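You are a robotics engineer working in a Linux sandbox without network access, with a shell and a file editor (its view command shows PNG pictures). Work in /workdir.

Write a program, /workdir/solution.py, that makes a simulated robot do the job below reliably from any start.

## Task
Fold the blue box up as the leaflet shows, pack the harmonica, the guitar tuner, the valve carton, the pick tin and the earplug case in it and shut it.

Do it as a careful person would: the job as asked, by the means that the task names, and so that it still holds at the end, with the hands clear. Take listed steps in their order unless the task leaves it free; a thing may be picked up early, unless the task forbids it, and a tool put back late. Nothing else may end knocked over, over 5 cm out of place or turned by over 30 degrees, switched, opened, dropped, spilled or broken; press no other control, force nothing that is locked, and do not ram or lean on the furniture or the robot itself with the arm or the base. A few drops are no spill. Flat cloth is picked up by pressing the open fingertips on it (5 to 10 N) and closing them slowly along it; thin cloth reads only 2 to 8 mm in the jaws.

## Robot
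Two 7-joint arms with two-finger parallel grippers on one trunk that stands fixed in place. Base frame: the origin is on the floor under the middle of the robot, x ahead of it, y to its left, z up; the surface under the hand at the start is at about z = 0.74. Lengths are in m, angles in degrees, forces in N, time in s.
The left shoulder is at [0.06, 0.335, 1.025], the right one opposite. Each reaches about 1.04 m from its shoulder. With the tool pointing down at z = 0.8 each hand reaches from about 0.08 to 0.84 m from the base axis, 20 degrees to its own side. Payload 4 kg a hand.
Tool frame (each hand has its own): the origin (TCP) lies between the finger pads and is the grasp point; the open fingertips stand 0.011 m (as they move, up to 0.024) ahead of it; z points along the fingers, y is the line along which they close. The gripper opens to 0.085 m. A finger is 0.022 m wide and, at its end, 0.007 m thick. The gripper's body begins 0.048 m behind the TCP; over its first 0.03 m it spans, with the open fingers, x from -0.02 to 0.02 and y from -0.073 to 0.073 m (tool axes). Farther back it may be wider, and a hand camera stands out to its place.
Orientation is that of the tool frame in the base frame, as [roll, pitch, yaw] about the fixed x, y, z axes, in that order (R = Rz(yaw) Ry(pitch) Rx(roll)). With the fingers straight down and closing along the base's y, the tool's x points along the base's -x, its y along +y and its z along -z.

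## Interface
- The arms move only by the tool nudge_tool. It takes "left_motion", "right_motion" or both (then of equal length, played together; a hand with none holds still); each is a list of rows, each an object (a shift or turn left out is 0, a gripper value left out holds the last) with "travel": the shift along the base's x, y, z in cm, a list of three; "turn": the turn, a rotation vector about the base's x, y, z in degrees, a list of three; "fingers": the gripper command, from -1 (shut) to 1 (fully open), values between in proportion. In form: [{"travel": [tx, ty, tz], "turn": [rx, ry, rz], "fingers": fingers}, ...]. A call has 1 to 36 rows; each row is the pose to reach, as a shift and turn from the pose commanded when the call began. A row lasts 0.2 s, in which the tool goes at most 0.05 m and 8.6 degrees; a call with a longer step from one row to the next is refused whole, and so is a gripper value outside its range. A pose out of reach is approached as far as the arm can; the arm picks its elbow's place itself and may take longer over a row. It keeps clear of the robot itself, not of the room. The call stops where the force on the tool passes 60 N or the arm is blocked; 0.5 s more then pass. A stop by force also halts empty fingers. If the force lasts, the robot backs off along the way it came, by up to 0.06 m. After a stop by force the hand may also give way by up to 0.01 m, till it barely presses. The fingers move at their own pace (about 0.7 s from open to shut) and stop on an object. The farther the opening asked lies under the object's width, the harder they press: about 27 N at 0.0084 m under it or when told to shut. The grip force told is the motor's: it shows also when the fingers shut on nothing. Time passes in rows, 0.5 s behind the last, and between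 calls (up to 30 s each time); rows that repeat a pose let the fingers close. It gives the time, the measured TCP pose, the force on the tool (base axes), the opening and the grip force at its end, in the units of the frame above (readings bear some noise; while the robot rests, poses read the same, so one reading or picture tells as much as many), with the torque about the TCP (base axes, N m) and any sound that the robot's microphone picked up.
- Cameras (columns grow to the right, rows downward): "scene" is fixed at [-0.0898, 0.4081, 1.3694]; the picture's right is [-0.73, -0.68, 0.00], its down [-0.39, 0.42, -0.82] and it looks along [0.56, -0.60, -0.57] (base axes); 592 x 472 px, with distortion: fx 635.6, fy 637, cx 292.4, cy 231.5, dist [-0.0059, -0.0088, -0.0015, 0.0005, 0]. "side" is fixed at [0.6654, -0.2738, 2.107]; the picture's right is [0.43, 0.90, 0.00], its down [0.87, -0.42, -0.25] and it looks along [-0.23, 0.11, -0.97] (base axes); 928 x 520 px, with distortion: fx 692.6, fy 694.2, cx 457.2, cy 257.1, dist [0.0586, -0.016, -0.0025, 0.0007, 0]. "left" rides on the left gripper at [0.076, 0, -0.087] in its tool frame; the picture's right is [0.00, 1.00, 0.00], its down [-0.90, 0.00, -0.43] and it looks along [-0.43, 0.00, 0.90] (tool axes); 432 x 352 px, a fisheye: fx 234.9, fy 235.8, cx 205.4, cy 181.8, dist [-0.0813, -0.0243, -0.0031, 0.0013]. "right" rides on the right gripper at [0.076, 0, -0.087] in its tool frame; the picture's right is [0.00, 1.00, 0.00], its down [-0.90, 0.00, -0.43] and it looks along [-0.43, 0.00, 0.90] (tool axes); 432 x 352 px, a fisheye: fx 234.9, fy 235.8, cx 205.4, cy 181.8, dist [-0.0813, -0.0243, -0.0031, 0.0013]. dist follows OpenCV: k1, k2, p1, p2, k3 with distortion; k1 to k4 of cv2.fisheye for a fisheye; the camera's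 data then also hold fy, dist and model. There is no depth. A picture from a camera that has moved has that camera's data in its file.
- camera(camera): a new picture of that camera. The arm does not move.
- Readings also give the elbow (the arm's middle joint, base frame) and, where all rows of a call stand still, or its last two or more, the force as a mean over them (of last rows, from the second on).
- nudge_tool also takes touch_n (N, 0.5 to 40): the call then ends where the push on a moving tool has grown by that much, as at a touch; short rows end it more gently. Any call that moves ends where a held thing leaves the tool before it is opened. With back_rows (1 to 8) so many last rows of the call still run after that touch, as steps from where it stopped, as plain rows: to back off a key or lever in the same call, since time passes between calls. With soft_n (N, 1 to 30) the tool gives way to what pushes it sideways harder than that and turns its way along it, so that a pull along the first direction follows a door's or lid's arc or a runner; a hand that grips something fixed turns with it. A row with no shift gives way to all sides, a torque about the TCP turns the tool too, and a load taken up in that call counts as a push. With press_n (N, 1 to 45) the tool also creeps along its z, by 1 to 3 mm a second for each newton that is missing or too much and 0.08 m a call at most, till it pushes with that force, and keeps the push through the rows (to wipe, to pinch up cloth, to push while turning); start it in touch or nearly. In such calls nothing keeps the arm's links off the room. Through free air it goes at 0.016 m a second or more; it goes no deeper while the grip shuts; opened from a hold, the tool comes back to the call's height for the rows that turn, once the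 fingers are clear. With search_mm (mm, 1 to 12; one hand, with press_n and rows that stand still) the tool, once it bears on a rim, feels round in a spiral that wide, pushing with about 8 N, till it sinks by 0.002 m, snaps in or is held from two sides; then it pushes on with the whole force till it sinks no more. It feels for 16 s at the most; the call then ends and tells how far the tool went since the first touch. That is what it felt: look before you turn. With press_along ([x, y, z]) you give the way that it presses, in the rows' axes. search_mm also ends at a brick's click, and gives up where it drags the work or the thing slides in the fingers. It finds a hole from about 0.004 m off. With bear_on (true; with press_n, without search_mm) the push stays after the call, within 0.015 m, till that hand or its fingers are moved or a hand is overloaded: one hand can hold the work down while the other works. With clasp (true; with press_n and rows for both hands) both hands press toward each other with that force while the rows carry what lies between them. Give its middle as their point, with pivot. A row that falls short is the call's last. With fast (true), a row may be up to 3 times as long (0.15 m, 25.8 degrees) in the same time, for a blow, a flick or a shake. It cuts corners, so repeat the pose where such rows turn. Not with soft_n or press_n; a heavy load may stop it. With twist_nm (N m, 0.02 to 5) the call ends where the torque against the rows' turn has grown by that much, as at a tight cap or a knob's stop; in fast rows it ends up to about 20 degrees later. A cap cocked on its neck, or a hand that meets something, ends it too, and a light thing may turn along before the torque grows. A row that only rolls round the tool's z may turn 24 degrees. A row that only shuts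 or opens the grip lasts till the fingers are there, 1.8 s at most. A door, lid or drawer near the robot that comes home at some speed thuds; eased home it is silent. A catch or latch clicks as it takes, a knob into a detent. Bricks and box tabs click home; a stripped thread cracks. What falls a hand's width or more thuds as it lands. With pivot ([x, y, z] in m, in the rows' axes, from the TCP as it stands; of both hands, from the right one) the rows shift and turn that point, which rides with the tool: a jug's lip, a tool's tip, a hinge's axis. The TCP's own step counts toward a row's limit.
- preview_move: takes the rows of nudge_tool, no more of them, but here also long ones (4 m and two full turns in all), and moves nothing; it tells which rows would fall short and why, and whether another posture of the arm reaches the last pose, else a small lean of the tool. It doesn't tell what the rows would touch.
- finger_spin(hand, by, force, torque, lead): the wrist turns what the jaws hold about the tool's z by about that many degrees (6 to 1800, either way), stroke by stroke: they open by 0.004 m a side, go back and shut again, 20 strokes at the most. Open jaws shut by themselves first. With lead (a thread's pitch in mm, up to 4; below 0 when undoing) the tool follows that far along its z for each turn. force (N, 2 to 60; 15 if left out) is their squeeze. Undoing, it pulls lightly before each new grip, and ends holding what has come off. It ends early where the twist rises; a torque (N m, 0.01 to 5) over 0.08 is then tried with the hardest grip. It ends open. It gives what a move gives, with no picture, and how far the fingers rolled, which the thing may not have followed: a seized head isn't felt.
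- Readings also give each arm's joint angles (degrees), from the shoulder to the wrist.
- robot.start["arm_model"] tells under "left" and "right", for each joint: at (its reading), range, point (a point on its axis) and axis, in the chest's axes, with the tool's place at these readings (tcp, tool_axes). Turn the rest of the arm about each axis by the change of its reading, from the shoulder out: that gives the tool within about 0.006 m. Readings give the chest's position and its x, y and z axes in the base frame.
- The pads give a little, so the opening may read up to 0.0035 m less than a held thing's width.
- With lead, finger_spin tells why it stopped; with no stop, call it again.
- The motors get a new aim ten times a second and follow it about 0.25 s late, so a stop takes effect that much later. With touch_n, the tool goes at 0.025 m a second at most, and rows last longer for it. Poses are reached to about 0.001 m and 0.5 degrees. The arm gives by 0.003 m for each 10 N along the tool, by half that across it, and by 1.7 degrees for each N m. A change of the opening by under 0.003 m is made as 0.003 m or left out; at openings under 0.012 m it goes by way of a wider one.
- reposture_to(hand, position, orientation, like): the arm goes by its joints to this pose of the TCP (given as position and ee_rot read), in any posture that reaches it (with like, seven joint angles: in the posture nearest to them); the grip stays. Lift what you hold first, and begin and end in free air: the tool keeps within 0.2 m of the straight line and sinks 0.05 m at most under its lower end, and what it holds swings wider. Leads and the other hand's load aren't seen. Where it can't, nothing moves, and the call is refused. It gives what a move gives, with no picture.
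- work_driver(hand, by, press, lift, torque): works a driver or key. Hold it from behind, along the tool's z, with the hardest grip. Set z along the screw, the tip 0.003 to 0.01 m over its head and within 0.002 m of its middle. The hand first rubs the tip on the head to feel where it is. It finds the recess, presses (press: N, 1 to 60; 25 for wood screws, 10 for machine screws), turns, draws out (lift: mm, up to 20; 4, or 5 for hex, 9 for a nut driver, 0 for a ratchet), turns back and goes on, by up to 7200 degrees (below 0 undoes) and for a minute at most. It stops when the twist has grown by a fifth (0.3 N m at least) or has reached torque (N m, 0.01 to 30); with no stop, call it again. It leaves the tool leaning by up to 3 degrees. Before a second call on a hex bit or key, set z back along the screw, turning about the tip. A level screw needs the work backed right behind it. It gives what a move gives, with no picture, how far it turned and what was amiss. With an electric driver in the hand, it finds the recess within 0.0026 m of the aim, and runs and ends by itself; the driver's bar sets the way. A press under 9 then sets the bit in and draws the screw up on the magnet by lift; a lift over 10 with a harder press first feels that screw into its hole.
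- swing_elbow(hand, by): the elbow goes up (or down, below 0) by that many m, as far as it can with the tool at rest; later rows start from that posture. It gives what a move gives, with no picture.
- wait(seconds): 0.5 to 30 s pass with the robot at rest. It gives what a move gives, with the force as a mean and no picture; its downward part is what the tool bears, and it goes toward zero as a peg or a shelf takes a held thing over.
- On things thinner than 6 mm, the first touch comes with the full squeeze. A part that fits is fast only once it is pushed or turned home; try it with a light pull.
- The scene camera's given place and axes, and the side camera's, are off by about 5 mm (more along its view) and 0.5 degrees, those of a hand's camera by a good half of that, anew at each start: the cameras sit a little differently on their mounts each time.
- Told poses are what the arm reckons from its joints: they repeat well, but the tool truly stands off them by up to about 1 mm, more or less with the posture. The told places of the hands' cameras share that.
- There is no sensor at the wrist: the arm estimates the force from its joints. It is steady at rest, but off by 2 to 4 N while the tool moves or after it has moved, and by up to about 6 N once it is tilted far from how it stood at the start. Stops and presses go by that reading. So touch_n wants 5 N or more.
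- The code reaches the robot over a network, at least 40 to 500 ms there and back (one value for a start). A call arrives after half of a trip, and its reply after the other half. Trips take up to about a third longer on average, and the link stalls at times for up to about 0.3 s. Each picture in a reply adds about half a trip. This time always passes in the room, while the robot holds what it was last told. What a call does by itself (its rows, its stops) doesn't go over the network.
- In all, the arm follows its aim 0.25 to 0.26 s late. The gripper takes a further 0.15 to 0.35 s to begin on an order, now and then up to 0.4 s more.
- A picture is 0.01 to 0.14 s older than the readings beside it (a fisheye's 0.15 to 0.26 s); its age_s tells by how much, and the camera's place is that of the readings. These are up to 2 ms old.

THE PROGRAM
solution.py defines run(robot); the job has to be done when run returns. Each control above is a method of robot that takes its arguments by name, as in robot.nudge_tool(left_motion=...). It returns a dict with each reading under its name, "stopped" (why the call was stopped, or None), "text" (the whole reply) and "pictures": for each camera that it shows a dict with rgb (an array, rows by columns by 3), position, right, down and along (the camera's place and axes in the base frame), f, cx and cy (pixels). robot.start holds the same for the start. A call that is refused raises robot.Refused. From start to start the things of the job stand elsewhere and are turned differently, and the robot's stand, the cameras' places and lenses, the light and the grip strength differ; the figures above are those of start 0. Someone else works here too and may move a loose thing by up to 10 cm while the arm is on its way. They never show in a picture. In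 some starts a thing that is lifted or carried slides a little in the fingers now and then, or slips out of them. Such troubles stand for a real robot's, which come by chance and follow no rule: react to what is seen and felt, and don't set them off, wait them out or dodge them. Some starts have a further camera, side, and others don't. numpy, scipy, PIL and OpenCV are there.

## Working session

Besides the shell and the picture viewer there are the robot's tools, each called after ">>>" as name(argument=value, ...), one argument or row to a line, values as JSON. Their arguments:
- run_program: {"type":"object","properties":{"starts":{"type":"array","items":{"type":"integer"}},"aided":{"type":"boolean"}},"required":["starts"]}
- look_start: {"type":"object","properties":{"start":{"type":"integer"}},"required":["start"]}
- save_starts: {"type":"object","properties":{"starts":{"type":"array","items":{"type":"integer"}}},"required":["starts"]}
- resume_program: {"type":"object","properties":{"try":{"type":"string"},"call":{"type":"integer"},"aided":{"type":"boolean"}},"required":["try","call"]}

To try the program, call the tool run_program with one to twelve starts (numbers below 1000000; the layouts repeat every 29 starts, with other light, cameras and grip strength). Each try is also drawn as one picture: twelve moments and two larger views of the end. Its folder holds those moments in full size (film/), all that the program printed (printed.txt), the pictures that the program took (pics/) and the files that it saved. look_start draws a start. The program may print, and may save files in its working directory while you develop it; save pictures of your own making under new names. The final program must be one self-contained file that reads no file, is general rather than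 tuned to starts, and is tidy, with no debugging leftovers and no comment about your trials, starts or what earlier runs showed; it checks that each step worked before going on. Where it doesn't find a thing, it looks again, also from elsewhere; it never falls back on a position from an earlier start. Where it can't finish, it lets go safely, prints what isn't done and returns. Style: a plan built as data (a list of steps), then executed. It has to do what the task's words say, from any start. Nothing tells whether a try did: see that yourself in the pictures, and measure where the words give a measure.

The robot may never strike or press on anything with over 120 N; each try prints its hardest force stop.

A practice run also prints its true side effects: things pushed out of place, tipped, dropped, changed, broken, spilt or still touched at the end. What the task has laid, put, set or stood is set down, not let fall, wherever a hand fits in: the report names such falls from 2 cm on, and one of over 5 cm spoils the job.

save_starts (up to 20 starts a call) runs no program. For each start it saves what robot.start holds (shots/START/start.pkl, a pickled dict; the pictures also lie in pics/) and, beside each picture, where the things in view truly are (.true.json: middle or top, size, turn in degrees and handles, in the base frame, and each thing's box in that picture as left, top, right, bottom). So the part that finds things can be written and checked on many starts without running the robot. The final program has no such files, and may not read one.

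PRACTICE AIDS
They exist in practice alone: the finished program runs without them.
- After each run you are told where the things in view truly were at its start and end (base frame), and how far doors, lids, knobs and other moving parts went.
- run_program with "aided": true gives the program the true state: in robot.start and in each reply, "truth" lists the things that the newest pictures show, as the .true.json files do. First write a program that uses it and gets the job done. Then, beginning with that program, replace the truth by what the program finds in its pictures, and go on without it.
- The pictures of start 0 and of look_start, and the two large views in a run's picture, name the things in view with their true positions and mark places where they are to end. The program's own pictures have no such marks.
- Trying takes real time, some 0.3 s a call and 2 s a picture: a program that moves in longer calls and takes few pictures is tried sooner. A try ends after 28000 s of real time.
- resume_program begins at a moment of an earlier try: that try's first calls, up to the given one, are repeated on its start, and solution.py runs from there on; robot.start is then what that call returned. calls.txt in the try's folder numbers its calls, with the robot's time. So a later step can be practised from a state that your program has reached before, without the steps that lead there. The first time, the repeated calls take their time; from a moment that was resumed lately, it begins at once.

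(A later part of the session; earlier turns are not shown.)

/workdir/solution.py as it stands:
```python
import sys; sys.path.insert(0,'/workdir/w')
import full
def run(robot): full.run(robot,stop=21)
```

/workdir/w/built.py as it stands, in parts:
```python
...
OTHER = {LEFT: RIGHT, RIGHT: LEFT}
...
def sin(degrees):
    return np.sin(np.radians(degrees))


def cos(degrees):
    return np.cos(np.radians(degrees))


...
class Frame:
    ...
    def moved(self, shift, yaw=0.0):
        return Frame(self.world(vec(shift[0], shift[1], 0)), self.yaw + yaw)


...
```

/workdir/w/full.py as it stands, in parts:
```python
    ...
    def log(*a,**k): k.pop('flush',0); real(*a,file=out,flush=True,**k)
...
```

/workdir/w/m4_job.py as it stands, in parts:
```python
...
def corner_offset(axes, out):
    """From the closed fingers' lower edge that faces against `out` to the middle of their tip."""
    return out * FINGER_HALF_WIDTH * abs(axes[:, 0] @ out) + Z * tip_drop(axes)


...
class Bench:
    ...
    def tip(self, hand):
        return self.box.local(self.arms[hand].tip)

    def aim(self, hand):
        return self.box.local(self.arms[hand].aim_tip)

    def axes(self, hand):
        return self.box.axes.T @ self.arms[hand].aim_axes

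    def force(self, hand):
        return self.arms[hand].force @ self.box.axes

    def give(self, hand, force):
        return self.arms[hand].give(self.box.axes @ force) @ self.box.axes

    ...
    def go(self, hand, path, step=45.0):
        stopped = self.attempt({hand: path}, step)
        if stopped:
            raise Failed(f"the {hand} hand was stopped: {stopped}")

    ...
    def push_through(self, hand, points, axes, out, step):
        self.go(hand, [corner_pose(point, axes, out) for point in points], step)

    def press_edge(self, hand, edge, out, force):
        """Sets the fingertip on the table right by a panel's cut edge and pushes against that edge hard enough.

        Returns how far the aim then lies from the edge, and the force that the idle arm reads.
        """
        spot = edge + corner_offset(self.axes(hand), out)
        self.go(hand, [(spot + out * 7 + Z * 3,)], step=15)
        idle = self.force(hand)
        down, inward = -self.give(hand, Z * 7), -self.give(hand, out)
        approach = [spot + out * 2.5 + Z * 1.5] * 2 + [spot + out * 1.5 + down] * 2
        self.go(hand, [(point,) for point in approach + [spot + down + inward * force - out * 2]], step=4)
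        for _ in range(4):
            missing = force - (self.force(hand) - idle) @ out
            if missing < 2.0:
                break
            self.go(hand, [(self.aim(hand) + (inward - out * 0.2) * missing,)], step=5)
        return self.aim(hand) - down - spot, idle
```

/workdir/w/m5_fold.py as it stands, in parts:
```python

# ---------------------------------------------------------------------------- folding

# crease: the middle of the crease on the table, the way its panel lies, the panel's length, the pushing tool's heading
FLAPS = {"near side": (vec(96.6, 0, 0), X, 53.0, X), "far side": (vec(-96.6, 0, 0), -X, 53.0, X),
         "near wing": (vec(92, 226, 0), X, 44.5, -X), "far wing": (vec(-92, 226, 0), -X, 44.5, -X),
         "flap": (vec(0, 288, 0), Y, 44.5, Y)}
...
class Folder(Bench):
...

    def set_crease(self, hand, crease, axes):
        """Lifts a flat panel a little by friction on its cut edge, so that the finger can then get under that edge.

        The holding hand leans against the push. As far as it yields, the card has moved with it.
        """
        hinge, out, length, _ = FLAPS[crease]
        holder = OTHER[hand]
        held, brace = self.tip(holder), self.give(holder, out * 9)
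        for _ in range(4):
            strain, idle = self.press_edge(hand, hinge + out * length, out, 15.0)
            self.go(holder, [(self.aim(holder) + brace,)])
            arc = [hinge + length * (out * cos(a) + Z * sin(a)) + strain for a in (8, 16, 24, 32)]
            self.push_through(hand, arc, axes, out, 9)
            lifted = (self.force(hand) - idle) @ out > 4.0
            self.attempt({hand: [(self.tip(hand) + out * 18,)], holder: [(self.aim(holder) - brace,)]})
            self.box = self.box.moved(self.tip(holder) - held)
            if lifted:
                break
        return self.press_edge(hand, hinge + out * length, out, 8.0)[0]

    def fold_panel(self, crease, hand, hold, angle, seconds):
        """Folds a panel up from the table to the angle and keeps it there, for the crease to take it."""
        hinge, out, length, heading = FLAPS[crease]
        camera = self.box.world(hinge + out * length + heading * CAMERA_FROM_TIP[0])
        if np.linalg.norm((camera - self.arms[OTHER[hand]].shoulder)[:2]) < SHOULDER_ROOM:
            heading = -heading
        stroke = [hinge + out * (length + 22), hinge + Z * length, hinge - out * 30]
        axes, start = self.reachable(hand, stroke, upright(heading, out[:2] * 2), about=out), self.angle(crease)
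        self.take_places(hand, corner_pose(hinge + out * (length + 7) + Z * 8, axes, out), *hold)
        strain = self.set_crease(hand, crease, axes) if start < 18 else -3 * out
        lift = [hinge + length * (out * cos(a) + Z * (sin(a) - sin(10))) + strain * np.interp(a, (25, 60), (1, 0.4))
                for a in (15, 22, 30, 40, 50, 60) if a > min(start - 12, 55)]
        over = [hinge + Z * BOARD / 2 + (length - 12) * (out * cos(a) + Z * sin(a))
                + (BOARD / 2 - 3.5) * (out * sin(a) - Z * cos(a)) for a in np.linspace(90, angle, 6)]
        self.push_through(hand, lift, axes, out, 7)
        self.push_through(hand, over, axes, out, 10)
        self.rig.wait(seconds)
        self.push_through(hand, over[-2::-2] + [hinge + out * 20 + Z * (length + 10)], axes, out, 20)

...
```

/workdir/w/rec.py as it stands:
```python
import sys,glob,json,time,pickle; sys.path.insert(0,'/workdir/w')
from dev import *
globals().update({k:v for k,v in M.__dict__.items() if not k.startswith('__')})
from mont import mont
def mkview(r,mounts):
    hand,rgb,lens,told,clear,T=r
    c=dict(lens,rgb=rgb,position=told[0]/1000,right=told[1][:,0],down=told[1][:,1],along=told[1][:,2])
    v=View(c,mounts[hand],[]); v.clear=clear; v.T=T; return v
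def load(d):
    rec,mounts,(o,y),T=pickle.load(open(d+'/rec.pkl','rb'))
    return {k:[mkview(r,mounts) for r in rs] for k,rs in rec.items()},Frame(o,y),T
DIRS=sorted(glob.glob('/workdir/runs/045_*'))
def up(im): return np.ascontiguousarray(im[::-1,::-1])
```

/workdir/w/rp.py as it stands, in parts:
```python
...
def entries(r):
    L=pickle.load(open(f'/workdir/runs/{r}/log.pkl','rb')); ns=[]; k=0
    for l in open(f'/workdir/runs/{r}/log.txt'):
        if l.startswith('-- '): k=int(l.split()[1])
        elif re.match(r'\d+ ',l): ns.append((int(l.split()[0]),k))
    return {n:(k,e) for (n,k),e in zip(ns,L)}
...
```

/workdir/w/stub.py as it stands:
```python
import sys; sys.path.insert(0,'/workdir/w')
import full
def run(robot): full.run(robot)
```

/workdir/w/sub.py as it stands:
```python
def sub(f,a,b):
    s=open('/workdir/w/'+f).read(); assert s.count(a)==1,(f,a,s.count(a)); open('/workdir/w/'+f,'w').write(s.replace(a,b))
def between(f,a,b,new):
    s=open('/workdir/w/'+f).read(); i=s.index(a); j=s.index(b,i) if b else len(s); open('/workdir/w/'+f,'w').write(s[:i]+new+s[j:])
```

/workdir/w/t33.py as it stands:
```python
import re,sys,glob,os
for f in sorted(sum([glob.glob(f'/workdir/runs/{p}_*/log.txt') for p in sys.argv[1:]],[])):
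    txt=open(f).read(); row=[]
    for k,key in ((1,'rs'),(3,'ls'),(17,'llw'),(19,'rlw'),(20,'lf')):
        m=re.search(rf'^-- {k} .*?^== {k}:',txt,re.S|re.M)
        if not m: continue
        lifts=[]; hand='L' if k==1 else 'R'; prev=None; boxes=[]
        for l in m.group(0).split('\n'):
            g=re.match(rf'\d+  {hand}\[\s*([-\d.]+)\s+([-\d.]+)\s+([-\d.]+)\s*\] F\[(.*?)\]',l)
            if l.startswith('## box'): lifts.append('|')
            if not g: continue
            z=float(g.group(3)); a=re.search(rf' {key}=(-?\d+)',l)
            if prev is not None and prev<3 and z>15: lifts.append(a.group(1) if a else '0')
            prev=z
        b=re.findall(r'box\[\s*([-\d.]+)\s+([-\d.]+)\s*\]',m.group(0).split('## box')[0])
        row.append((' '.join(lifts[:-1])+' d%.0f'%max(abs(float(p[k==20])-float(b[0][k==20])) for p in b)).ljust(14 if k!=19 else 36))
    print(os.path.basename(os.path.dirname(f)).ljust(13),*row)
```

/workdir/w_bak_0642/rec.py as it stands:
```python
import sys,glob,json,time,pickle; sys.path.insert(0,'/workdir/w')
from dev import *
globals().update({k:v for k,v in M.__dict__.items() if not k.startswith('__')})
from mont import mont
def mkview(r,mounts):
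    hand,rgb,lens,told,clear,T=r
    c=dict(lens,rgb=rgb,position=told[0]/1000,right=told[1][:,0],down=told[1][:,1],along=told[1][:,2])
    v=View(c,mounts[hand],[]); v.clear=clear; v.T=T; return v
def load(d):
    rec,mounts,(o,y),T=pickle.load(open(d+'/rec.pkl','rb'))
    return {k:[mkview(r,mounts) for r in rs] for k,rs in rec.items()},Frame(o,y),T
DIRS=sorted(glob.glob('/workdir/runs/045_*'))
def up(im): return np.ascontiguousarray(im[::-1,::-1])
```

```bash
cd /workdir/w && python t33.py 066 067 068; for r in ../runs/06[678]_*; do echo $r; awk '/^-- 19/,/^== 19/' $r/log.txt | sed 's/ bw=[-0-9]*\| fw=[0-9]*\| iw=[0-9]*\| lbe=[0-9]*\| lfe=[0-9]*\| ls=[0-9]*\| rbe=[0-9]*\| rfe=[0-9]*\| rs=[0-9]*\| wt=[0-9]*\| llw=[0-9]*//g; s/ ns[-0-9].* fwg/ fwg/' | grep -v "^[0-9]*  box" | cut -c1-150 | tail -n +4; done
```

```text
066_start54   35 62 d1       2 3 3 3 5 | 41 62 d1                 36 63 d1      
067_start76   35 62 d1       3 36 58 d1                           34 61 d1      
068_start77   35 62 d0       37 59 d1                             35 62 d1      
../runs/066_start54
295  L[-24.2 195.5   2.9] F[ 2 -5 22] box[-0.2  0.1]-0
296  R[155.2 224.8   3.7] F[1 0 0] box[-0.2  0.1]-0
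297  R[148.3 225.   -1. ] F[17 -1  0] box[-0.2  0.1]-0
298  L[-24.1 195.4   2.9] F[-6 -4 22] box[-0.2  0.1]-0
299  R[129.5 227.1  25.8] F[ 1 -1 -3] box[-1.2  0.1]-0 rlw=2
300  L[-24.7 195.7   2.8] F[ 1 -2 22] R[147.8 226.3  26.6] F[ 1 -1 -2] box[-1.2  0.1]-0 rlw=2
301  R[155.2 225.7   4. ] F[ 0 -1 -2] box[-0.6 -0.1]-0 rlw=2
302  R[148.7 224.8  -1. ] F[16  0  0] box[-0.6 -0.1]-0 rlw=2
303  L[-24.1 195.5   2.9] F[-8 -3 23] box[-0.6 -0.1]-0 rlw=2
304  R[128.6 227.8  25.6] F[ 1 -1 -2] box[-0.6  0.9]1 rlw=3
305  L[-24.5 195.7   2.8] F[ 0  0 21] R[147.2 227.   26. ] F[ 1 -1 -1] box[-0.6  0.9]1 rlw=3
306  R[155.1 225.4   3.9] F[ 0 -1 -1] box[-0.2  0.7]1 rlw=3
307  R[149.2 225.4  -1.1] F[18  3  2] box[-0.2  0.7]1 rlw=3
308  L[-24.1 195.6   2.9] F[-8 -2 24] box[-0.2  0.7]1 rlw=3
309  R[129.1 227.8  26. ] F[ 0 -2 -1] box[-0.2  0.7]1 rlw=3
310  L[-24.5 195.5   2.6] F[ 2  0 22] R[147.6 227.1  26.2] F[ 1 -1 -1] box[-0.2  0.7]1 rlw=3
311  R[155.1 225.4   3.9] F[ 2  0 -2] box[0.2 0.7]1 rlw=3
312  R[149.8 224.7  -1.9] F[18 -1  2] box[0.2 0.7]1 rlw=3
313  L[-24.2 195.6   2.7] F[-7 -2 23] box[0.2 0.7]1 rlw=3
314  R[129.  227.3  25.5] F[ 2 -1 -1] box[-0.8  0.7]2 rlw=3
315  L[-24.8 195.9   2.8] F[ 0  1 21] R[147.  226.7  25.7] F[ 0 -1  0] box[-0.8  0.7]2 rlw=3
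316  R[155.2 224.8   3.6] F[ 0 -2 -1] box[-0.2  0.4]2 rlw=3
317  R[150.1 225.1  -1.8] F[15  1  4] box[-0.2  0.4]2 rlw=3
318  R[122.6 225.7  31.8] F[ 2  0 -2] box[-0.2  0.4]2 rlw=5
319  R[ 71.7 225.3   9.2] F[ 1 -1 -1] box[-0.2  0.4]2 rlw=5
321  R[123.7 225.2  55.5] F[ 1 -2  0] box[-0.2  0.4]2 rlw=5
322  L[  10.9 -209.4  199.9] F[0 0 0] box[-0.2  0.4]2 rlw=5
323  R[ 10.1  69.3 219.9] F[ 1  0 -1] box[-0.2  0.4]2
## box(471,-174,184) err(0.7,0.6,-0.2) out 0.11 0.06 fwg96/98 nw0/5
fold up the near wing: the near wing stands at 0 degrees
328  R[155.3 226.    8.4] F[ 0 -2 -1] box[-0.3 -0.3]0 rlw=5
329  L[-25.3 196.4  15.3] F[ 1 -1  1] box[-0.3 -0.3]0 rlw=5
330  L[-24.2 194.9   2.7] F[ 1 -3 23] box[-0.3 -0.3]0 rlw=5
331  R[155.  225.6   3.1] F[ 1 -1 -1] box[-0.3 -0.3]0 rlw=5
332  R[146.  226.2  -0.5] F[12 -2  2] box[-1.3 -0.2]0 rlw=4
333  R[144.4 226.4  -0.6] F[14  0  4] box[-2.3 -0.1]0 rlw=4
334  R[143.2 226.6  -0.5] F[15  1  5] box[-2.3 -0.1]0 rlw=4
335  L[-27.5 195.    2.9] F[-9 -5 22] box[-2.3 -0.1]0 rlw=4
336  R[132.9 226.5  26. ] F[15 -1  4] box[-2.3 -0.1]0 rlw=41
337  L[-27.4 195.1   2.8] F[-2 -4 21] R[151.2 225.5  26.9] F[ 0 -1  0] box[-2.3 -0.1]0 rlw=16
338  R[154.8 225.3   3.1] F[ 2 -2 -1] box[ 0.9 -0.3]0 rlw=16
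339  R[144.7 225.7  -0.4] F[ 6 -2  3] box[ 0.9 -0.3]0 rlw=16
340  R[144.7 225.7  -0.4] F[11 -1  5] box[ 0.9 -0.3]0 rlw=16
341  R[124.  225.2  31.1] F[ 6 -1 -3] box[ 0.9 -0.3]0 rlw=62
342  R[ 70.7 224.9  11.2] F[ 1 -1  3] box[ 0.9 -0.3]0 rlw=164
344  R[124.  225.   54.7] F[ 1  0 -1] box[ 0.9 -0.3]0 rlw=99
345  L[  10.9 -209.4  199.1] F[ 1  2 -1] box[ 0.9 -0.3]0 rlw=99
346  R[ 10.   69.  219.9] F[1 0 0] box[ 0.9 -0.3]0
## box(472,-174,184) err(0.7,0.1,-0.3) out 0.12 0.06 fwg96/98 nw102/99
== 19: call 350 t=825 wall=196
../runs/067_start76
289  L[-25.  194.8   3.2] F[ 0  1 19] box[-0.6 -0.2]0
290  R[154.3 226.4   3.1] F[-2 -1  1] box[-0.6 -0.2]0
291  R[144.9 227.6  -0.3] F[12  1  7] box[-1.6 -0.1]0
292  L[-26.2 194.6   3.3] F[-9 -2 20] box[-1.6 -0.1]0
293  R[128.7 229.1  25.8] F[ 0 -1  0] box[-1.6 -0.1]0 rlw=3
294  L[-26.1 194.6   3.2] F[-1  0 19] R[146.5 230.2  25.8] F[-1 -1 -1] box[-1.6 -0.1]0 rlw=3
295  R[154.2 227.    3.7] F[-2  0  1] box[-0.5  0. ]0 rlw=3
296  R[145.9 227.6  -0.2] F[12  1  8] box[-0.5  0. ]0 rlw=2
297  L[-24.9 194.9   3.3] F[-8 -1 20] box[-0.5  0. ]0 rlw=2
298  R[137.8 227.2  24.4] F[13 -2  3] box[-0.5  0. ]0 rlw=36
299  L[-25.  194.9   3.2] F[-1 -1 19] R[155.  227.8  24.7] F[-1 -3  0] box[-0.5  0. ]0 rlw=13
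300  R[154.8 226.5   2.8] F[-1 -1  0] box[-0.5 -0.1]0 rlw=13
301  R[144.7 227.3   0.1] F[ 6 -2  7] box[-0.5 -0.1]0 rlw=13
302  R[125.5 227.2  30.2] F[ 3 -1 -2] box[-0.5 -0.1]0 rlw=58
303  R[ 70.2 226.6  10.8] F[-1 -2  3] box[-0.5 -0.1]0 rlw=164
305  R[122.3 226.8  54.9] F[-1  0 -1] box[-0.5 -0.1]0 rlw=99
306  L[  10.8 -210.1  199.4] F[ 0  1 -3] box[-0.5 -0.1]0 rlw=99
307  R[  9.9  70.8 220. ] F[0 0 0] box[-0.5 -0.1]0
## box(498,-181,182) err(0.6,0.4,-0.2) out 0.11 0.06 fwg97/99 nw99/99
== 19: call 311 t=802 wall=125
../runs/068_start77
303  L[-26.2 196.1   3.6] F[ 1 -2 23] box[-1.1  0.3]0
304  R[154.9 225.2   2.7] F[ 1 -3  3] box[-1.1  0.3]0
305  R[146.3 226.1  -2.2] F[16 -3  2] box[-1.1  0.3]0
306  L[-26.8 196.1   3.6] F[-7 -3 24] box[-1.1  0.3]0
307  R[137.7 225.9  25.3] F[14 -3  4] box[-1.1  0.3]0 rlw=37
308  L[-26.7 196.2   3.6] F[ 1 -3 23] R[156.1 225.6  25.3] F[ 0 -3  1] box[-1.1  0.3]0 rlw=14
309  R[154.7 226.    3. ] F[ 2 -1  3] box[-0.5  0.1]0 rlw=14
310  R[146.7 225.5  -2.4] F[11 -2  5] box[-0.5  0.1]0 rlw=14
311  R[125.1 225.4  30.2] F[ 7 -1 -1] box[-0.5  0.1]0 rlw=59
312  R[ 70.3 225.4  11. ] F[ 1 -3  7] box[-0.5  0.1]0 rlw=164
314  R[123.3 226.   54.8] F[ 0 -2  1] box[-0.5  0.1]0 rlw=99
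315  L[   9.5 -209.7  199.5] F[ 0 -1  0] box[-0.5  0.1]0 rlw=99
316  R[ 10.2  69.1 219.2] F[ 2 -1  1] box[-0.5  0.1]0
## box(514,-155,183) err(1.1,0.2,-0.1) out 0.15 0.07 fwg96/98 nw102/99
== 19: call 320 t=770 wall=107
```

```bash
cd /workdir/w && cat > t36.py <<'E'
from rp import *
from scipy.spatial.transform import Rotation as R
for a in sys.argv[1:]:
    run,*ns=a.split(':'); E=entries(run); print(run)
    for n in map(int,ns):
        k,(name,kw,o,aims)=E[n]; ax=R.from_euler('xyz',o['right_ee_rot'],degrees=True).as_matrix()
        print(n,np.array(o['right_position'])*1000,np.round(o['right_ee_rot'],1),'F',o['right_force'],'T',o['right_ft_torque'],'J',o['right_joint angles'],'w',o['right_grip_width'],o['right_gripper_force'],len(kw.get('right_motion',[])))
E
python t36.py 066_start54:296:297:298:302:312:317:331:332:334:339 068_start77:304:305:310 067_start76:290:291:296
```

```text
066_start54
296 [ 321.1 -403.2  767.9] [179.9  -2.1   2.2] F [-1.2, 0.4, 0.2] T [0.13, -0.26, -0.08] J [-14.9, 30.4, 2.3, 140.9, -14.8, 7.0, 33.7] w 0.0 31.4 1
297 [ 328.6 -403.3  763.2] [-179.8   -0.6    1.9] F [-17.0, 0.1, 0.1] T [-0.3, -0.1, -0.11] J [-13.0, 31.9, 3.9, 138.3, -14.7, 9.7, 32.7] w 0.0 31.0 10
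298 [ 328.6 -403.3  763.2] [-179.8   -0.6    1.9] F [-17.2, 0.0, 0.3] T [-0.3, -0.11, -0.12] J [-13.0, 31.9, 3.9, 138.3, -14.7, 9.7, 32.6] w 0.0 32.0 0
302 [ 328.8 -403.3  763.2] [-179.7   -0.5    1.9] F [-16.2, -0.3, 0.5] T [0.11, 0.06, -0.11] J [-12.4, 31.9, 4.7, 138.3, -17.1, 10.0, 35.2] w 0.0 31.5 10
312 [ 328.5 -403.4  762.3] [-179.7   -0.4    1.9] F [-18.0, 0.2, 1.9] T [-0.03, 0.13, -0.11] J [-12.5, 32.1, 4.6, 138.2, -16.6, 10.0, 34.7] w 0.0 31.8 10
317 [ 328.6 -404.1  762.4] [-179.9   -1.     1.9] F [-15.4, -1.2, 3.9] T [0.11, -0.19, -0.01] J [-12.5, 31.9, 4.8, 138.8, -19.2, 9.1, 37.5] w 0.0 31.9 9
331 [ 329.6 -409.4  767.3] [180.   -1.9   3.8] F [-0.9, 0.6, -0.6] T [-0.05, -0.11, -0.06] J [-13.5, 30.8, 5.1, 139.0, -21.2, 9.1, 42.6] w 0.0 31.4 1
332 [ 339.1 -409.5  763.7] [-179.7   -0.8    3.8] F [-12.5, 0.9, 2.0] T [-0.02, 0.27, -0.09] J [-11.5, 32.2, 6.9, 136.4, -20.7, 11.8, 41.4] w 0.0 29.0 10
334 [ 342.1 -409.7  763.7] [-179.8   -0.5    3.7] F [-15.2, -1.7, 5.1] T [0.17, 0.25, -0.03] J [-10.8, 32.3, 7.5, 135.7, -20.6, 12.6, 40.9] w 0.0 29.2 1
339 [ 343.2 -408.8  763.8] [-179.9   -1.6    3.8] F [-5.8, 1.2, 3.3] T [-0.02, -0.24, -0.03] J [-12.0, 32.1, 5.9, 136.5, -20.7, 10.8, 41.1] w 0.0 28.5 9
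068_start77
304 [ 369.6 -387.4  766.9] [-180.    -1.7    2.9] F [-1.2, 2.5, 2.7] T [-0.26, -0.14, -0.01] J [-6.8, 32.4, 5.9, 132.9, -15.5, 13.7, 29.6] w 0.0 20.2 1
305 [ 378.7 -388.   762. ] [-179.6   -0.8    2.7] F [-15.8, 2.0, 2.5] T [-0.15, -0.13, -0.11] J [-6.3, 34.0, 6.4, 130.4, -15.4, 15.7, 29.0] w 0.0 14.9 10
310 [ 378.5 -387.5  761.8] [-179.7   -1.4    2.6] F [-11.5, 1.2, 5.3] T [-0.07, -0.29, -0.06] J [-6.8, 33.8, 5.7, 131.0, -15.3, 14.6, 29.0] w 0.0 20.6 9
067_start76
290 [ 349.3 -412.3  767.3] [-180.    -2.     1.9] F [1.8, 0.8, 0.9] T [-0.29, 0.1, 0.16] J [-11.9, 31.6, 6.5, 135.7, -20.8, 11.7, 39.6] w 0.0 27.1 1
291 [ 359.2 -413.2  763.9] [-179.8   -1.     1.7] F [-12.2, -1.2, 7.0] T [-0.42, 0.27, -0.13] J [-10.2, 33.0, 8.1, 133.0, -20.3, 14.4, 38.3] w 0.0 23.8 10
296 [ 359.4 -413.1  764. ] [-179.7   -0.8    1.7] F [-12.2, -0.9, 7.7] T [-0.41, 0.38, -0.04] J [-9.1, 33.1, 9.5, 132.8, -22.4, 15.0, 40.5] w 0.0 23.8 10
```

```bash
cd /workdir/w && python - <<'E'
from sub import *
between('m4_job.py','    def press_edge','''

# ---------------------------------------------------------------------------- folding''' if False else '''        for _ in range(4):
            missing''','''    def press_edge(self, hand, edge, out, force):
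        """Sets the fingertip on the table right by a panel's cut edge and pushes against that edge hard enough.

        The fingertip sticks to the table, and slides up to the edge only as its weight is slowly taken off.
        Returns how far the aim then lies from the edge, and the force that the idle arm reads.
        """
        spot = edge + corner_offset(self.axes(hand), out)
        self.go(hand, [(spot + out * 7 + Z * 3,)], step=15)
        idle = self.force(hand)
        down, inward = -self.give(hand, Z), -self.give(hand, out)
        approach = [spot + out * 2.5 + Z * 1.5] * 2 + [spot + out * 1.5 + down * 7] * 2
        push = [spot - out * 2 + inward * force + down * weight for weight in (7, 5.5, 4, 3, 2, 2)]
        self.go(hand, [(point,) for point in approach + push], step=4)
''')
sub('m4_job.py','return self.aim(hand) - down - spot, idle','return self.aim(hand) - down * 2 - spot, idle')
between('m5_fold.py','    def set_crease','    def fold_panel','''    def set_crease(self, hand, crease, axes):
        """Lifts a flat panel a little by friction on its cut edge, so that the finger can then get under that edge.

        As far as the holding hand yields to the push, the card has moved with it.
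        """
        hinge, out, length, _ = FLAPS[crease]
        held = self.tip(OTHER[hand])
        for _ in range(4):
            strain, idle = self.press_edge(hand, hinge + out * length, out, 15.0)
            arc = [hinge + length * (out * cos(a) + Z * sin(a)) + strain for a in (8, 16, 24, 32)]
            self.push_through(hand, arc, axes, out, 9)
            lifted = (self.force(hand) - idle) @ out > 4.0
            self.go(hand, [(self.tip(hand) + out * 18,)])
            self.box = self.box.moved(self.tip(OTHER[hand]) - held)
            if lifted:
                break
        return self.press_edge(hand, hinge + out * length, out, 8.0)[0]

''')
E
sed -i 's/stop=21/stop=19/' ../solution.py; cat > nw.sh <<'E'
for r in "$@"; do for d in ../runs/${r}_*; do echo $d; awk '/^-- 19/,/^== 19/' $d/log.txt | sed 's/ bw=[-0-9]*\| fw=[0-9]*\| iw=[0-9]*\| lbe=[0-9]*\| lfe=[0-9]*\| ls=[0-9]*\| rbe=[0-9]*\| rfe=[0-9]*\| rs=[0-9]*\| wt=[0-9]*\| llw=[0-9]*//g; s/ ns[-0-9].* fwg/ fwg/' | grep -v "^[0-9]*  box" | cut -c1-150 | tail -n +5 | head -n -5; done; done
E
chmod +x nw.sh
```

```text
(no output)
```

>>> resume_program(
  try="063_start54",
  call=266,
  aided=true,
)

```text
start 54: the program ran to its end; ended at 754 s after 51 calls; force stops 0; side effects: none; picture: runs/069_start54/film.png
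truly, at the start (base frame, m): blue box middle [0.556, -0.241, 0.741], turned -165.0 degrees; harmonica middle [0.392, 0.136, 0.749], turned -92.0 degrees; blue box inside top [0.556, -0.243, 0.743], turned -165.0 degrees; guitar tuner middle [0.634, 0.142, 0.748], turned 51.0 degrees; valve carton middle [0.462, 0.092, 0.752], turned 86.0 degrees; pick tin middle [0.428, 0.243, 0.749], turned -34.0 degrees; earplug case middle [0.482, 0.009, 0.749], turned 126.0 degrees; blue box right side middle [0.437, -0.273, 0.741], turned to 0.0 degrees (shut 90.0, open 0.0); blue box front wall middle [0.528, -0.136, 0.741], turned to -0.0 degrees (shut 90.0, open 0.0); blue box right front ear middle [0.41, -0.169, 0.741], turned to -0.0 degrees (shut 90.0, open 0.0); blue box wall top middle [0.521, -0.108, 0.741], turned to -0.0 degrees (shut 90.0, open 0.0); blue box inner wall middle [0.513, -0.079, 0.741], turned to -0.0 degrees (shut 90.0, open 0.0); blue box back wall middle [0.584, -0.346, 0.741], turned to -0.0 degrees (shut 90.0, open 0.0); blue box right back ear middle [0.465, -0.377, 0.741], turned to 0.0 degrees (shut 90.0, open 0.0); blue box left side middle [0.675, -0.21, 0.741], turned to 0.0 degrees (shut 90.0, open 0.0); blue box left front ear middle [0.647, -0.106, 0.741], turned to -0.0 degrees (shut 90.0, open 0.0)
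truly, at the end (base frame, m): blue box middle [0.471, -0.173, 0.742], turned -177.0 degrees; harmonica middle [0.392, 0.136, 0.749], turned -92.0 degrees; blue box inside top [0.471, -0.174, 0.743], turned -177.0 degrees; guitar tuner middle [0.634, 0.142, 0.748], turned 51.0 degrees; valve carton middle [0.462, 0.092, 0.752], turned 86.0 degrees; pick tin middle [0.428, 0.243, 0.749], turned -34.0 degrees; earplug case middle [0.482, 0.009, 0.749], turned 126.0 degrees; blue box wall top middle [0.467, -0.094, 0.794], turned to 92.4 degrees (shut 90.0, open 0.0); blue box right back ear middle [0.407, -0.255, 0.768], turned to 87.3 degrees (shut 90.0, open 0.0); blue box left back ear middle [0.542, -0.249, 0.768], turned to 87.3 degrees (shut 90.0, open 0.0); blue box front wall middle [0.467, -0.091, 0.768], turned to 89.5 degrees (shut 90.0, open 0.0); blue box inner wall middle [0.467, -0.098, 0.768], turned to 86.8 degrees (shut 90.0, open 0.0); blue box right side middle [0.374, -0.177, 0.768], turned to 89.7 degrees (shut 90.0, open 0.0); blue box back wall middle [0.476, -0.281, 0.742], turned to -0.0 degrees (shut 90.0, open 0.0); blue box left side middle [0.567, -0.168, 0.768], turned to 89.7 degrees (shut 90.0, open 0.0); blue box right lid wing middle [0.391, -0.391, 0.762], turned to 98.2 degrees (shut 90.0, open 0.0)
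truly, parts that move: blue box right side turns from 90 (shut) to 0 (open) degrees: 0 at the start, 0 to 89.8 on the way, 89.7 at the end; blue box front wall turns from 90 (shut) to 0 (open) degrees: -0 at the start, -0 to 89.5 on the way, 89.5 at the end; blue box right front ear turns from 90 (shut) to 0 (open) degrees: -0 at the start, -0 to -0 on the way, -0 at the end; blue box wall top turns from 90 (shut) to 0 (open) degrees: -0 at the start, -0 to 92.7 on the way, 92.4 at the end; blue box inner wall turns from 90 (shut) to 0 (open) degrees: -0 at the start, -0 to 86.8 on the way, 86.8 at the end; blue box back wall turns from 90 (shut) to 0 (open) degrees: -0 at the start, -0.1 to -0 on the way, -0 at the end; blue box right back ear turns from 90 (shut) to 0 (open) degrees: 0 at the start, 0 to 87.4 on the way, 87.3 at the end; blue box left side turns from 90 (shut) to 0 (open) degrees: 0 at the start, 0 to 89.8 on the way, 89.7 at the end
done t=754 wall=135
```

>>> resume_program(
  try="063_start76",
  call=260,
  aided=true,
)

```text
start 76: the program ran to its end; ended at 820 s after 57 calls; force stops 0; side effects: none; picture: runs/070_start76/film.png
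truly, at the start (base frame, m): blue box middle [0.597, -0.159, 0.741], turned -174.0 degrees; harmonica middle [0.409, 0.067, 0.749], turned -107.0 degrees; blue box inside top [0.598, -0.161, 0.743], turned -174.0 degrees; guitar tuner middle [0.695, 0.081, 0.748], turned -40.0 degrees; valve carton middle [0.571, 0.193, 0.752], turned 35.0 degrees; pick tin middle [0.498, 0.092, 0.749], turned 106.0 degrees; earplug case middle [0.464, 0.256, 0.749], turned 116.0 degrees; blue box right side middle [0.475, -0.171, 0.741], turned to 0.0 degrees (shut 90.0, open 0.0); blue box right front ear middle [0.465, -0.064, 0.741], turned to -0.0 degrees (shut 90.0, open 0.0); blue box right back ear middle [0.486, -0.278, 0.741], turned to 0.0 degrees (shut 90.0, open 0.0); blue box front wall middle [0.587, -0.052, 0.741], turned to -0.0 degrees (shut 90.0, open 0.0); folded orange t-shirt middle [0.513, 0.441, 0.771], turned -89.0 degrees; blue box wall top middle [0.584, -0.022, 0.741], turned to -0.0 degrees (shut 90.0, open 0.0); blue box back wall middle [0.608, -0.267, 0.741], turned to -0.0 degrees (shut 90.0, open 0.0); blue box inner wall middle [0.581, 0.007, 0.741], turned to -0.0 degrees (shut 90.0, open 0.0); folded orange t-shirt middle [0.523, 0.445, 0.75], turned -91.0 degrees
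truly, at the end (base frame, m): blue box middle [0.499, -0.181, 0.742], turned -177.0 degrees; harmonica middle [0.406, 0.068, 0.749], turned -111.0 degrees; blue box inside top [0.499, -0.183, 0.743], turned -177.0 degrees; guitar tuner middle [0.695, 0.081, 0.748], turned -40.0 degrees; valve carton middle [0.571, 0.193, 0.752], turned 35.0 degrees; pick tin middle [0.498, 0.092, 0.749], turned 106.0 degrees; earplug case middle [0.464, 0.256, 0.749], turned 116.0 degrees; blue box wall top middle [0.495, -0.103, 0.794], turned to 92.5 degrees (shut 90.0, open 0.0); blue box right back ear middle [0.435, -0.264, 0.768], turned to 87.3 degrees (shut 90.0, open 0.0); blue box left back ear middle [0.57, -0.258, 0.768], turned to 86.0 degrees (shut 90.0, open 0.0); blue box front wall middle [0.495, -0.099, 0.768], turned to 89.5 degrees (shut 90.0, open 0.0); blue box inner wall middle [0.495, -0.107, 0.768], turned to 86.7 degrees (shut 90.0, open 0.0); blue box right side middle [0.402, -0.186, 0.768], turned to 89.7 degrees (shut 90.0, open 0.0); blue box back wall middle [0.504, -0.289, 0.742], turned to -0.0 degrees (shut 90.0, open 0.0); blue box left side middle [0.595, -0.177, 0.768], turned to 89.7 degrees (shut 90.0, open 0.0); blue box right lid wing middle [0.42, -0.4, 0.762], turned to 99.9 degrees (shut 90.0, open 0.0)
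truly, parts that move: blue box right side turns from 90 (shut) to 0 (open) degrees: 0 at the start, 0 to 89.8 on the way, 89.7 at the end; blue box right front ear turns from 90 (shut) to 0 (open) degrees: -0 at the start, -0 to -0 on the way, -0 at the end; blue box right back ear turns from 90 (shut) to 0 (open) degrees: 0 at the start, 0 to 87.4 on the way, 87.3 at the end; blue box front wall turns from 90 (shut) to 0 (open) degrees: -0 at the start, -0 to 89.5 on the way, 89.5 at the end; blue box wall top turns from 90 (shut) to 0 (open) degrees: -0 at the start, -0 to 92.9 on the way, 92.5 at the end; blue box back wall turns from 90 (shut) to 0 (open) degrees: -0 at the start, -0.1 to -0 on the way, -0 at the end; blue box inner wall turns from 90 (shut) to 0 (open) degrees: -0 at the start, -0 to 86.7 on the way, 86.7 at the end; blue box left back ear turns from 90 (shut) to 0 (open) degrees: 86.1 at the start, 86 to 86.1 on the way, 86 at the end
done t=820 wall=193
```

```bash
cd /workdir/w && python t33.py 069 070; ./nw.sh 069 070
```

```text
069_start54   4 39 63 d3     37 60 d3                            
070_start76   7 41 65 d3     3 38 60 d4                          
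../runs/069_start54
299  R[154.7 224.6   4.2] F[0 1 0] box[-0.6 -0.2]0
300  R[145.  225.8  -0.6] F[11  0 -5] box[-1.5 -0.2]0 rlw=1
301  R[141.7 226.3   0.4] F[12  0  0] box[-3.5 -0.1]0 rlw=2
302  R[140.8 226.5   1. ] F[14  1 -1] box[-3.5 -0.1]0 rlw=2
303  R[132.1 226.8  26.2] F[13 -1  1] box[-3.5 -0.1]1 rlw=37
304  R[150.5 225.8  27. ] F[ 0 -1  0] box[-3.5 -0.1]1 rlw=13
305  R[155.2 225.1   3.4] F[ 1 -1 -1] box[1.8 0.3]1 rlw=13
306  R[144.3 224.9  -0. ] F[ 7 -2 -1] box[1.8 0.3]1 rlw=14
307  R[144.3 225.1   0.9] F[9 0 0] box[1.8 0.3]1 rlw=15
308  R[124.7 224.8  31.3] F[ 5 -1 -1] box[1.8 0.3]1 rlw=60
309  R[ 70.4 224.2  11.4] F[ 2 -2  4] box[1.8 0.3]1 rlw=163
../runs/070_start76
295  R[153.8 226.4   3.6] F[-1  0  0] box[-0.9 -0.6]-0
296  R[143.5 227.5  -0.1] F[ 9 -3  0] box[-1.9 -0.6]1
297  R[140.3 228.1   0.5] F[11  0  0] box[-3.9 -0.5]1
298  R[138.5 228.6   0.4] F[12  0  0] box[-4.9 -0.5]2
299  R[121.2 230.1  26.1] F[-3 -2 -1] box[-4.9 -0.5]2 rlw=3
300  R[139.  230.5  25.6] F[-2 -2  0] box[-4.9 -0.5]2 rlw=3
301  R[154.7 226.6   3.3] F[-1 -1  2] box[2.4 0.6]2 rlw=3
302  R[145.1 227.4  -0.2] F[13  0  2] box[ 2.4 -0.4]2 rlw=4
303  R[136.6 227.3  24.4] F[ 9 -3  2] box[ 2.4 -0.4]2 rlw=38
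304  R[154.  227.6  24.1] F[-1 -1 -1] box[ 2.4 -0.4]2 rlw=14
305  R[154.6 227.    2.5] F[0 0 1] box[ 2.3 -0.3]2 rlw=14
306  R[143.7 227.4  -0. ] F[ 3 -2  2] box[ 2.3 -0.3]2 rlw=14
307  R[143.5 227.4  -0.1] F[8 0 4] box[ 2.3 -0.3]2 rlw=14
308  R[123.6 227.1  30.2] F[ 3 -1  1] box[ 2.3 -0.3]2 rlw=60
309  R[ 70.6 226.3   9.9] F[ 0 -4  4] box[ 3.3 -0.4]2 rlw=165
```

```bash
cd /workdir/w && python - <<'E'
from sub import *
between('m5_fold.py','    def set_crease','    def fold_panel','''    def set_crease(self, hand, crease, axes):
        """Lifts a flat panel a little by friction on its cut edge, so that the finger can then get under that edge.

        The holding hand leans against the push. As far as it yields, the card has moved with it.
        """
        hinge, out, length, _ = FLAPS[crease]
        holder, held = OTHER[hand], self.tip(OTHER[hand])

        def press(force):
            self.box = self.box.moved(self.tip(holder) - held)
            return self.press_edge(hand, hinge + out * length, out, force)
        self.go(holder, [(self.aim(holder) + self.give(holder, out * 8),)])
        for _ in range(4):
            strain, idle = press(16.0)
            arc = [hinge + length * (out * cos(a) + Z * sin(a)) + strain for a in (8, 16, 24, 32)]
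            self.push_through(hand, arc, axes, out, 9)
            lifted = (self.force(hand) - idle) @ out > 4.0
            self.go(hand, [(self.tip(hand) + out * 18,)])
            if lifted:
                break
        return press(8.0)[0]

''')
E
cp stub.py ../solution.py; python -c "import dev"; awk 'length>125' built.py | wc -l;  python -m pyflakes built.py 2>&1 | head
```

```text
4
python3.13: No module named pyflakes
```

```bash
cd /workdir && cat > solution.py <<'E'
import sys; sys.path.insert(0,'/workdir/w')
import full
def run(robot): full.run(robot,stop=19)
E
```

```text
(no output)
```

>>> resume_program(
  try="063_start54",
  call=266,
  aided=true,
)

```text
start 54: the program ran to its end; ended at 756 s after 52 calls; force stops 0; side effects: none; picture: runs/071_start54/film.png
truly, at the start (base frame, m): blue box middle [0.556, -0.241, 0.741], turned -165.0 degrees; harmonica middle [0.392, 0.136, 0.749], turned -92.0 degrees; blue box inside top [0.556, -0.243, 0.743], turned -165.0 degrees; guitar tuner middle [0.634, 0.142, 0.748], turned 51.0 degrees; valve carton middle [0.462, 0.092, 0.752], turned 86.0 degrees; pick tin middle [0.428, 0.243, 0.749], turned -34.0 degrees; earplug case middle [0.482, 0.009, 0.749], turned 126.0 degrees; blue box right side middle [0.437, -0.273, 0.741], turned to 0.0 degrees (shut 90.0, open 0.0); blue box front wall middle [0.528, -0.136, 0.741], turned to -0.0 degrees (shut 90.0, open 0.0); blue box right front ear middle [0.41, -0.169, 0.741], turned to -0.0 degrees (shut 90.0, open 0.0); blue box wall top middle [0.521, -0.108, 0.741], turned to -0.0 degrees (shut 90.0, open 0.0); blue box inner wall middle [0.513, -0.079, 0.741], turned to -0.0 degrees (shut 90.0, open 0.0); blue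 box back wall middle [0.584, -0.346, 0.741], turned to -0.0 degrees (shut 90.0, open 0.0); blue box right back ear middle [0.465, -0.377, 0.741], turned to 0.0 degrees (shut 90.0, open 0.0); blue box left side middle [0.675, -0.21, 0.741], turned to 0.0 degrees (shut 90.0, open 0.0); blue box left front ear middle [0.647, -0.106, 0.741], turned to -0.0 degrees (shut 90.0, open 0.0)
truly, at the end (base frame, m): blue box middle [0.471, -0.172, 0.742], turned -177.0 degrees; harmonica middle [0.392, 0.136, 0.749], turned -92.0 degrees; blue box inside top [0.471, -0.174, 0.743], turned -177.0 degrees; guitar tuner middle [0.634, 0.142, 0.748], turned 51.0 degrees; valve carton middle [0.462, 0.092, 0.752], turned 86.0 degrees; pick tin middle [0.428, 0.243, 0.749], turned -34.0 degrees; earplug case middle [0.482, 0.009, 0.749], turned 126.0 degrees; blue box wall top middle [0.467, -0.094, 0.794], turned to 92.4 degrees (shut 90.0, open 0.0); blue box right back ear middle [0.408, -0.255, 0.768], turned to 87.3 degrees (shut 90.0, open 0.0); blue box left back ear middle [0.542, -0.249, 0.768], turned to 87.3 degrees (shut 90.0, open 0.0); blue box front wall middle [0.467, -0.091, 0.768], turned to 89.5 degrees (shut 90.0, open 0.0); blue box inner wall middle [0.467, -0.098, 0.768], turned to 86.8 degrees (shut 90.0, open 0.0); blue box right side middle [0.375, -0.177, 0.768], turned to 89.7 degrees (shut 90.0, open 0.0); blue box back wall middle [0.476, -0.281, 0.742], turned to -0.0 degrees (shut 90.0, open 0.0); blue box left side middle [0.568, -0.168, 0.768], turned to 89.7 degrees (shut 90.0, open 0.0); blue box right lid wing middle [0.393, -0.391, 0.762], turned to 98.6 degrees (shut 90.0, open 0.0)
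truly, parts that move: blue box right side turns from 90 (shut) to 0 (open) degrees: 0 at the start, 0 to 89.8 on the way, 89.7 at the end; blue box front wall turns from 90 (shut) to 0 (open) degrees: -0 at the start, -0 to 89.5 on the way, 89.5 at the end; blue box right front ear turns from 90 (shut) to 0 (open) degrees: -0 at the start, -0 to -0 on the way, -0 at the end; blue box wall top turns from 90 (shut) to 0 (open) degrees: -0 at the start, -0 to 92.7 on the way, 92.4 at the end; blue box inner wall turns from 90 (shut) to 0 (open) degrees: -0 at the start, -0 to 86.8 on the way, 86.8 at the end; blue box back wall turns from 90 (shut) to 0 (open) degrees: -0 at the start, -0.1 to -0 on the way, -0 at the end; blue box right back ear turns from 90 (shut) to 0 (open) degrees: 0 at the start, 0 to 87.4 on the way, 87.3 at the end; blue box left side turns from 90 (shut) to 0 (open) degrees: 0 at the start, 0 to 89.8 on the way, 89.7 at the end
done t=755 wall=192
```

>>> resume_program(
  try="063_start76",
  call=260,
  aided=true,
)

```text
start 76: the program ran to its end; ended at 799 s after 47 calls; force stops 0; side effects: none; picture: runs/072_start76/film.png
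truly, at the start (base frame, m): blue box middle [0.597, -0.159, 0.741], turned -174.0 degrees; harmonica middle [0.409, 0.067, 0.749], turned -107.0 degrees; blue box inside top [0.598, -0.161, 0.743], turned -174.0 degrees; guitar tuner middle [0.695, 0.081, 0.748], turned -40.0 degrees; valve carton middle [0.571, 0.193, 0.752], turned 35.0 degrees; pick tin middle [0.498, 0.092, 0.749], turned 106.0 degrees; earplug case middle [0.464, 0.256, 0.749], turned 116.0 degrees; blue box right side middle [0.475, -0.171, 0.741], turned to 0.0 degrees (shut 90.0, open 0.0); blue box right front ear middle [0.465, -0.064, 0.741], turned to -0.0 degrees (shut 90.0, open 0.0); blue box right back ear middle [0.486, -0.278, 0.741], turned to 0.0 degrees (shut 90.0, open 0.0); blue box front wall middle [0.587, -0.052, 0.741], turned to -0.0 degrees (shut 90.0, open 0.0); folded orange t-shirt middle [0.513, 0.441, 0.771], turned -89.0 degrees; blue box wall top middle [0.584, -0.022, 0.741], turned to -0.0 degrees (shut 90.0, open 0.0); blue box back wall middle [0.608, -0.267, 0.741], turned to -0.0 degrees (shut 90.0, open 0.0); blue box inner wall middle [0.581, 0.007, 0.741], turned to -0.0 degrees (shut 90.0, open 0.0); folded orange t-shirt middle [0.523, 0.445, 0.75], turned -91.0 degrees
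truly, at the end (base frame, m): blue box middle [0.499, -0.181, 0.742], turned -178.0 degrees; harmonica middle [0.406, 0.068, 0.749], turned -111.0 degrees; blue box inside top [0.499, -0.183, 0.743], turned -178.0 degrees; guitar tuner middle [0.695, 0.081, 0.748], turned -40.0 degrees; valve carton middle [0.571, 0.193, 0.752], turned 35.0 degrees; pick tin middle [0.498, 0.092, 0.749], turned 106.0 degrees; earplug case middle [0.464, 0.256, 0.749], turned 116.0 degrees; blue box wall top middle [0.496, -0.103, 0.794], turned to 92.6 degrees (shut 90.0, open 0.0); blue box right back ear middle [0.434, -0.263, 0.768], turned to 87.3 degrees (shut 90.0, open 0.0); blue box left back ear middle [0.569, -0.259, 0.768], turned to 86.0 degrees (shut 90.0, open 0.0); blue box front wall middle [0.496, -0.099, 0.768], turned to 89.5 degrees (shut 90.0, open 0.0); blue box inner wall middle [0.496, -0.107, 0.768], turned to 86.7 degrees (shut 90.0, open 0.0); blue box right side middle [0.402, -0.185, 0.768], turned to 89.7 degrees (shut 90.0, open 0.0); blue box back wall middle [0.503, -0.289, 0.742], turned to -0.0 degrees (shut 90.0, open 0.0); blue box left side middle [0.595, -0.178, 0.768], turned to 89.7 degrees (shut 90.0, open 0.0); blue box right lid wing middle [0.418, -0.399, 0.762], turned to 99.6 degrees (shut 90.0, open 0.0)
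truly, parts that move: blue box right side turns from 90 (shut) to 0 (open) degrees: 0 at the start, 0 to 89.8 on the way, 89.7 at the end; blue box right front ear turns from 90 (shut) to 0 (open) degrees: -0 at the start, -0 to -0 on the way, -0 at the end; blue box right back ear turns from 90 (shut) to 0 (open) degrees: 0 at the start, 0 to 87.4 on the way, 87.3 at the end; blue box front wall turns from 90 (shut) to 0 (open) degrees: -0 at the start, -0 to 89.5 on the way, 89.5 at the end; blue box wall top turns from 90 (shut) to 0 (open) degrees: -0 at the start, -0 to 92.9 on the way, 92.6 at the end; blue box back wall turns from 90 (shut) to 0 (open) degrees: -0 at the start, -0.1 to -0 on the way, -0 at the end; blue box inner wall turns from 90 (shut) to 0 (open) degrees: -0 at the start, -0 to 86.7 on the way, 86.7 at the end; blue box left back ear turns from 90 (shut) to 0 (open) degrees: 86.1 at the start, 86 to 86.1 on the way, 86 at the end
done t=799 wall=139
```

```bash
cd /workdir/w && python t33.py 071 072; ./nw.sh 071 072
```

```text
071_start54   36 62 d2       0 35 59 d1                          
072_start76   35 63 d1       34 58 d1                            
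../runs/071_start54
296  L[-24.8 195.1   2.9] F[-3 -4 24] box[-0.4 -0.3]-0
297  R[155.  225.3   4. ] F[ 2  0 -1] box[-0.4 -0.3]-0
298  R[149.8 224.7  -1.5] F[18  0 -3] box[-0.4 -0.3]-0
299  R[128.5 227.2  25.9] F[0 0 0] box[-1.4 -0.3]1
300  R[146.7 225.8  26.3] F[ 2 -1  0] box[-1.4 -0.3]1
301  R[155.3 224.3   4.3] F[ 1  0 -1] box[-0.3 -0.7]1
302  R[144.9 225.5  -0.2] F[14 -2  0] box[-0.3 -0.7]1
303  R[144.8 225.6   0.1] F[17 -2  0] box[-0.3 -0.7]1 rlw=1
304  R[136.8 225.7  25.8] F[18 -1  3] box[-0.3 -0.7]1 rlw=35
305  R[154.4 224.3  25.6] F[ 0  0 -1] box[-0.3 -0.7]1 rlw=12
306  R[154.8 224.4   3.6] F[1 0 0] box[-0.1 -0.8]1 rlw=12
307  R[143.8 225.3   0.2] F[ 5 -2  0] box[-0.1 -0.8]1 rlw=13
308  R[143.7 225.4   0.7] F[ 9 -1 -1] box[-0.1 -0.8]1 rlw=13
309  R[124.3 225.2  30.6] F[ 5  0 -2] box[-0.1 -0.8]1 rlw=59
310  R[ 70.2 224.3  10.8] F[ 3 -2  5] box[-0.1 -0.8]1 rlw=163
../runs/072_start76
290  L[-24.3 195.    3.2] F[-6 -2 20] box[-0.7 -0.4]0
291  R[154.  226.5   3.1] F[-1 -1  1] box[-0.8 -0.4]0
292  R[146.  227.4   0.1] F[13  0  3] box[-0.8 -0.4]0
293  R[145.3 227.8  -0.1] F[14 -1  4] box[-0.8 -0.4]0
294  R[136.5 228.3  25.4] F[14  0  4] box[-1.8 -0.4]0 rlw=34
295  R[154.1 229.4  25.1] F[0 0 0] box[-1.8 -0.4]0 rlw=12
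296  R[154.3 226.9   3.2] F[-2 -2  0] box[-0.5 -0.3]0 rlw=12
297  R[144.4 227.3   0.1] F[ 5 -1  1] box[ 0.5 -0.4]0 rlw=12
298  R[125.4 227.1  30.1] F[ 4 -2 -2] box[ 0.5 -0.4]0 rlw=58
299  R[ 70.  226.2  11.2] F[-1 -2  4] box[ 0.5 -0.4]0 rlw=164
```

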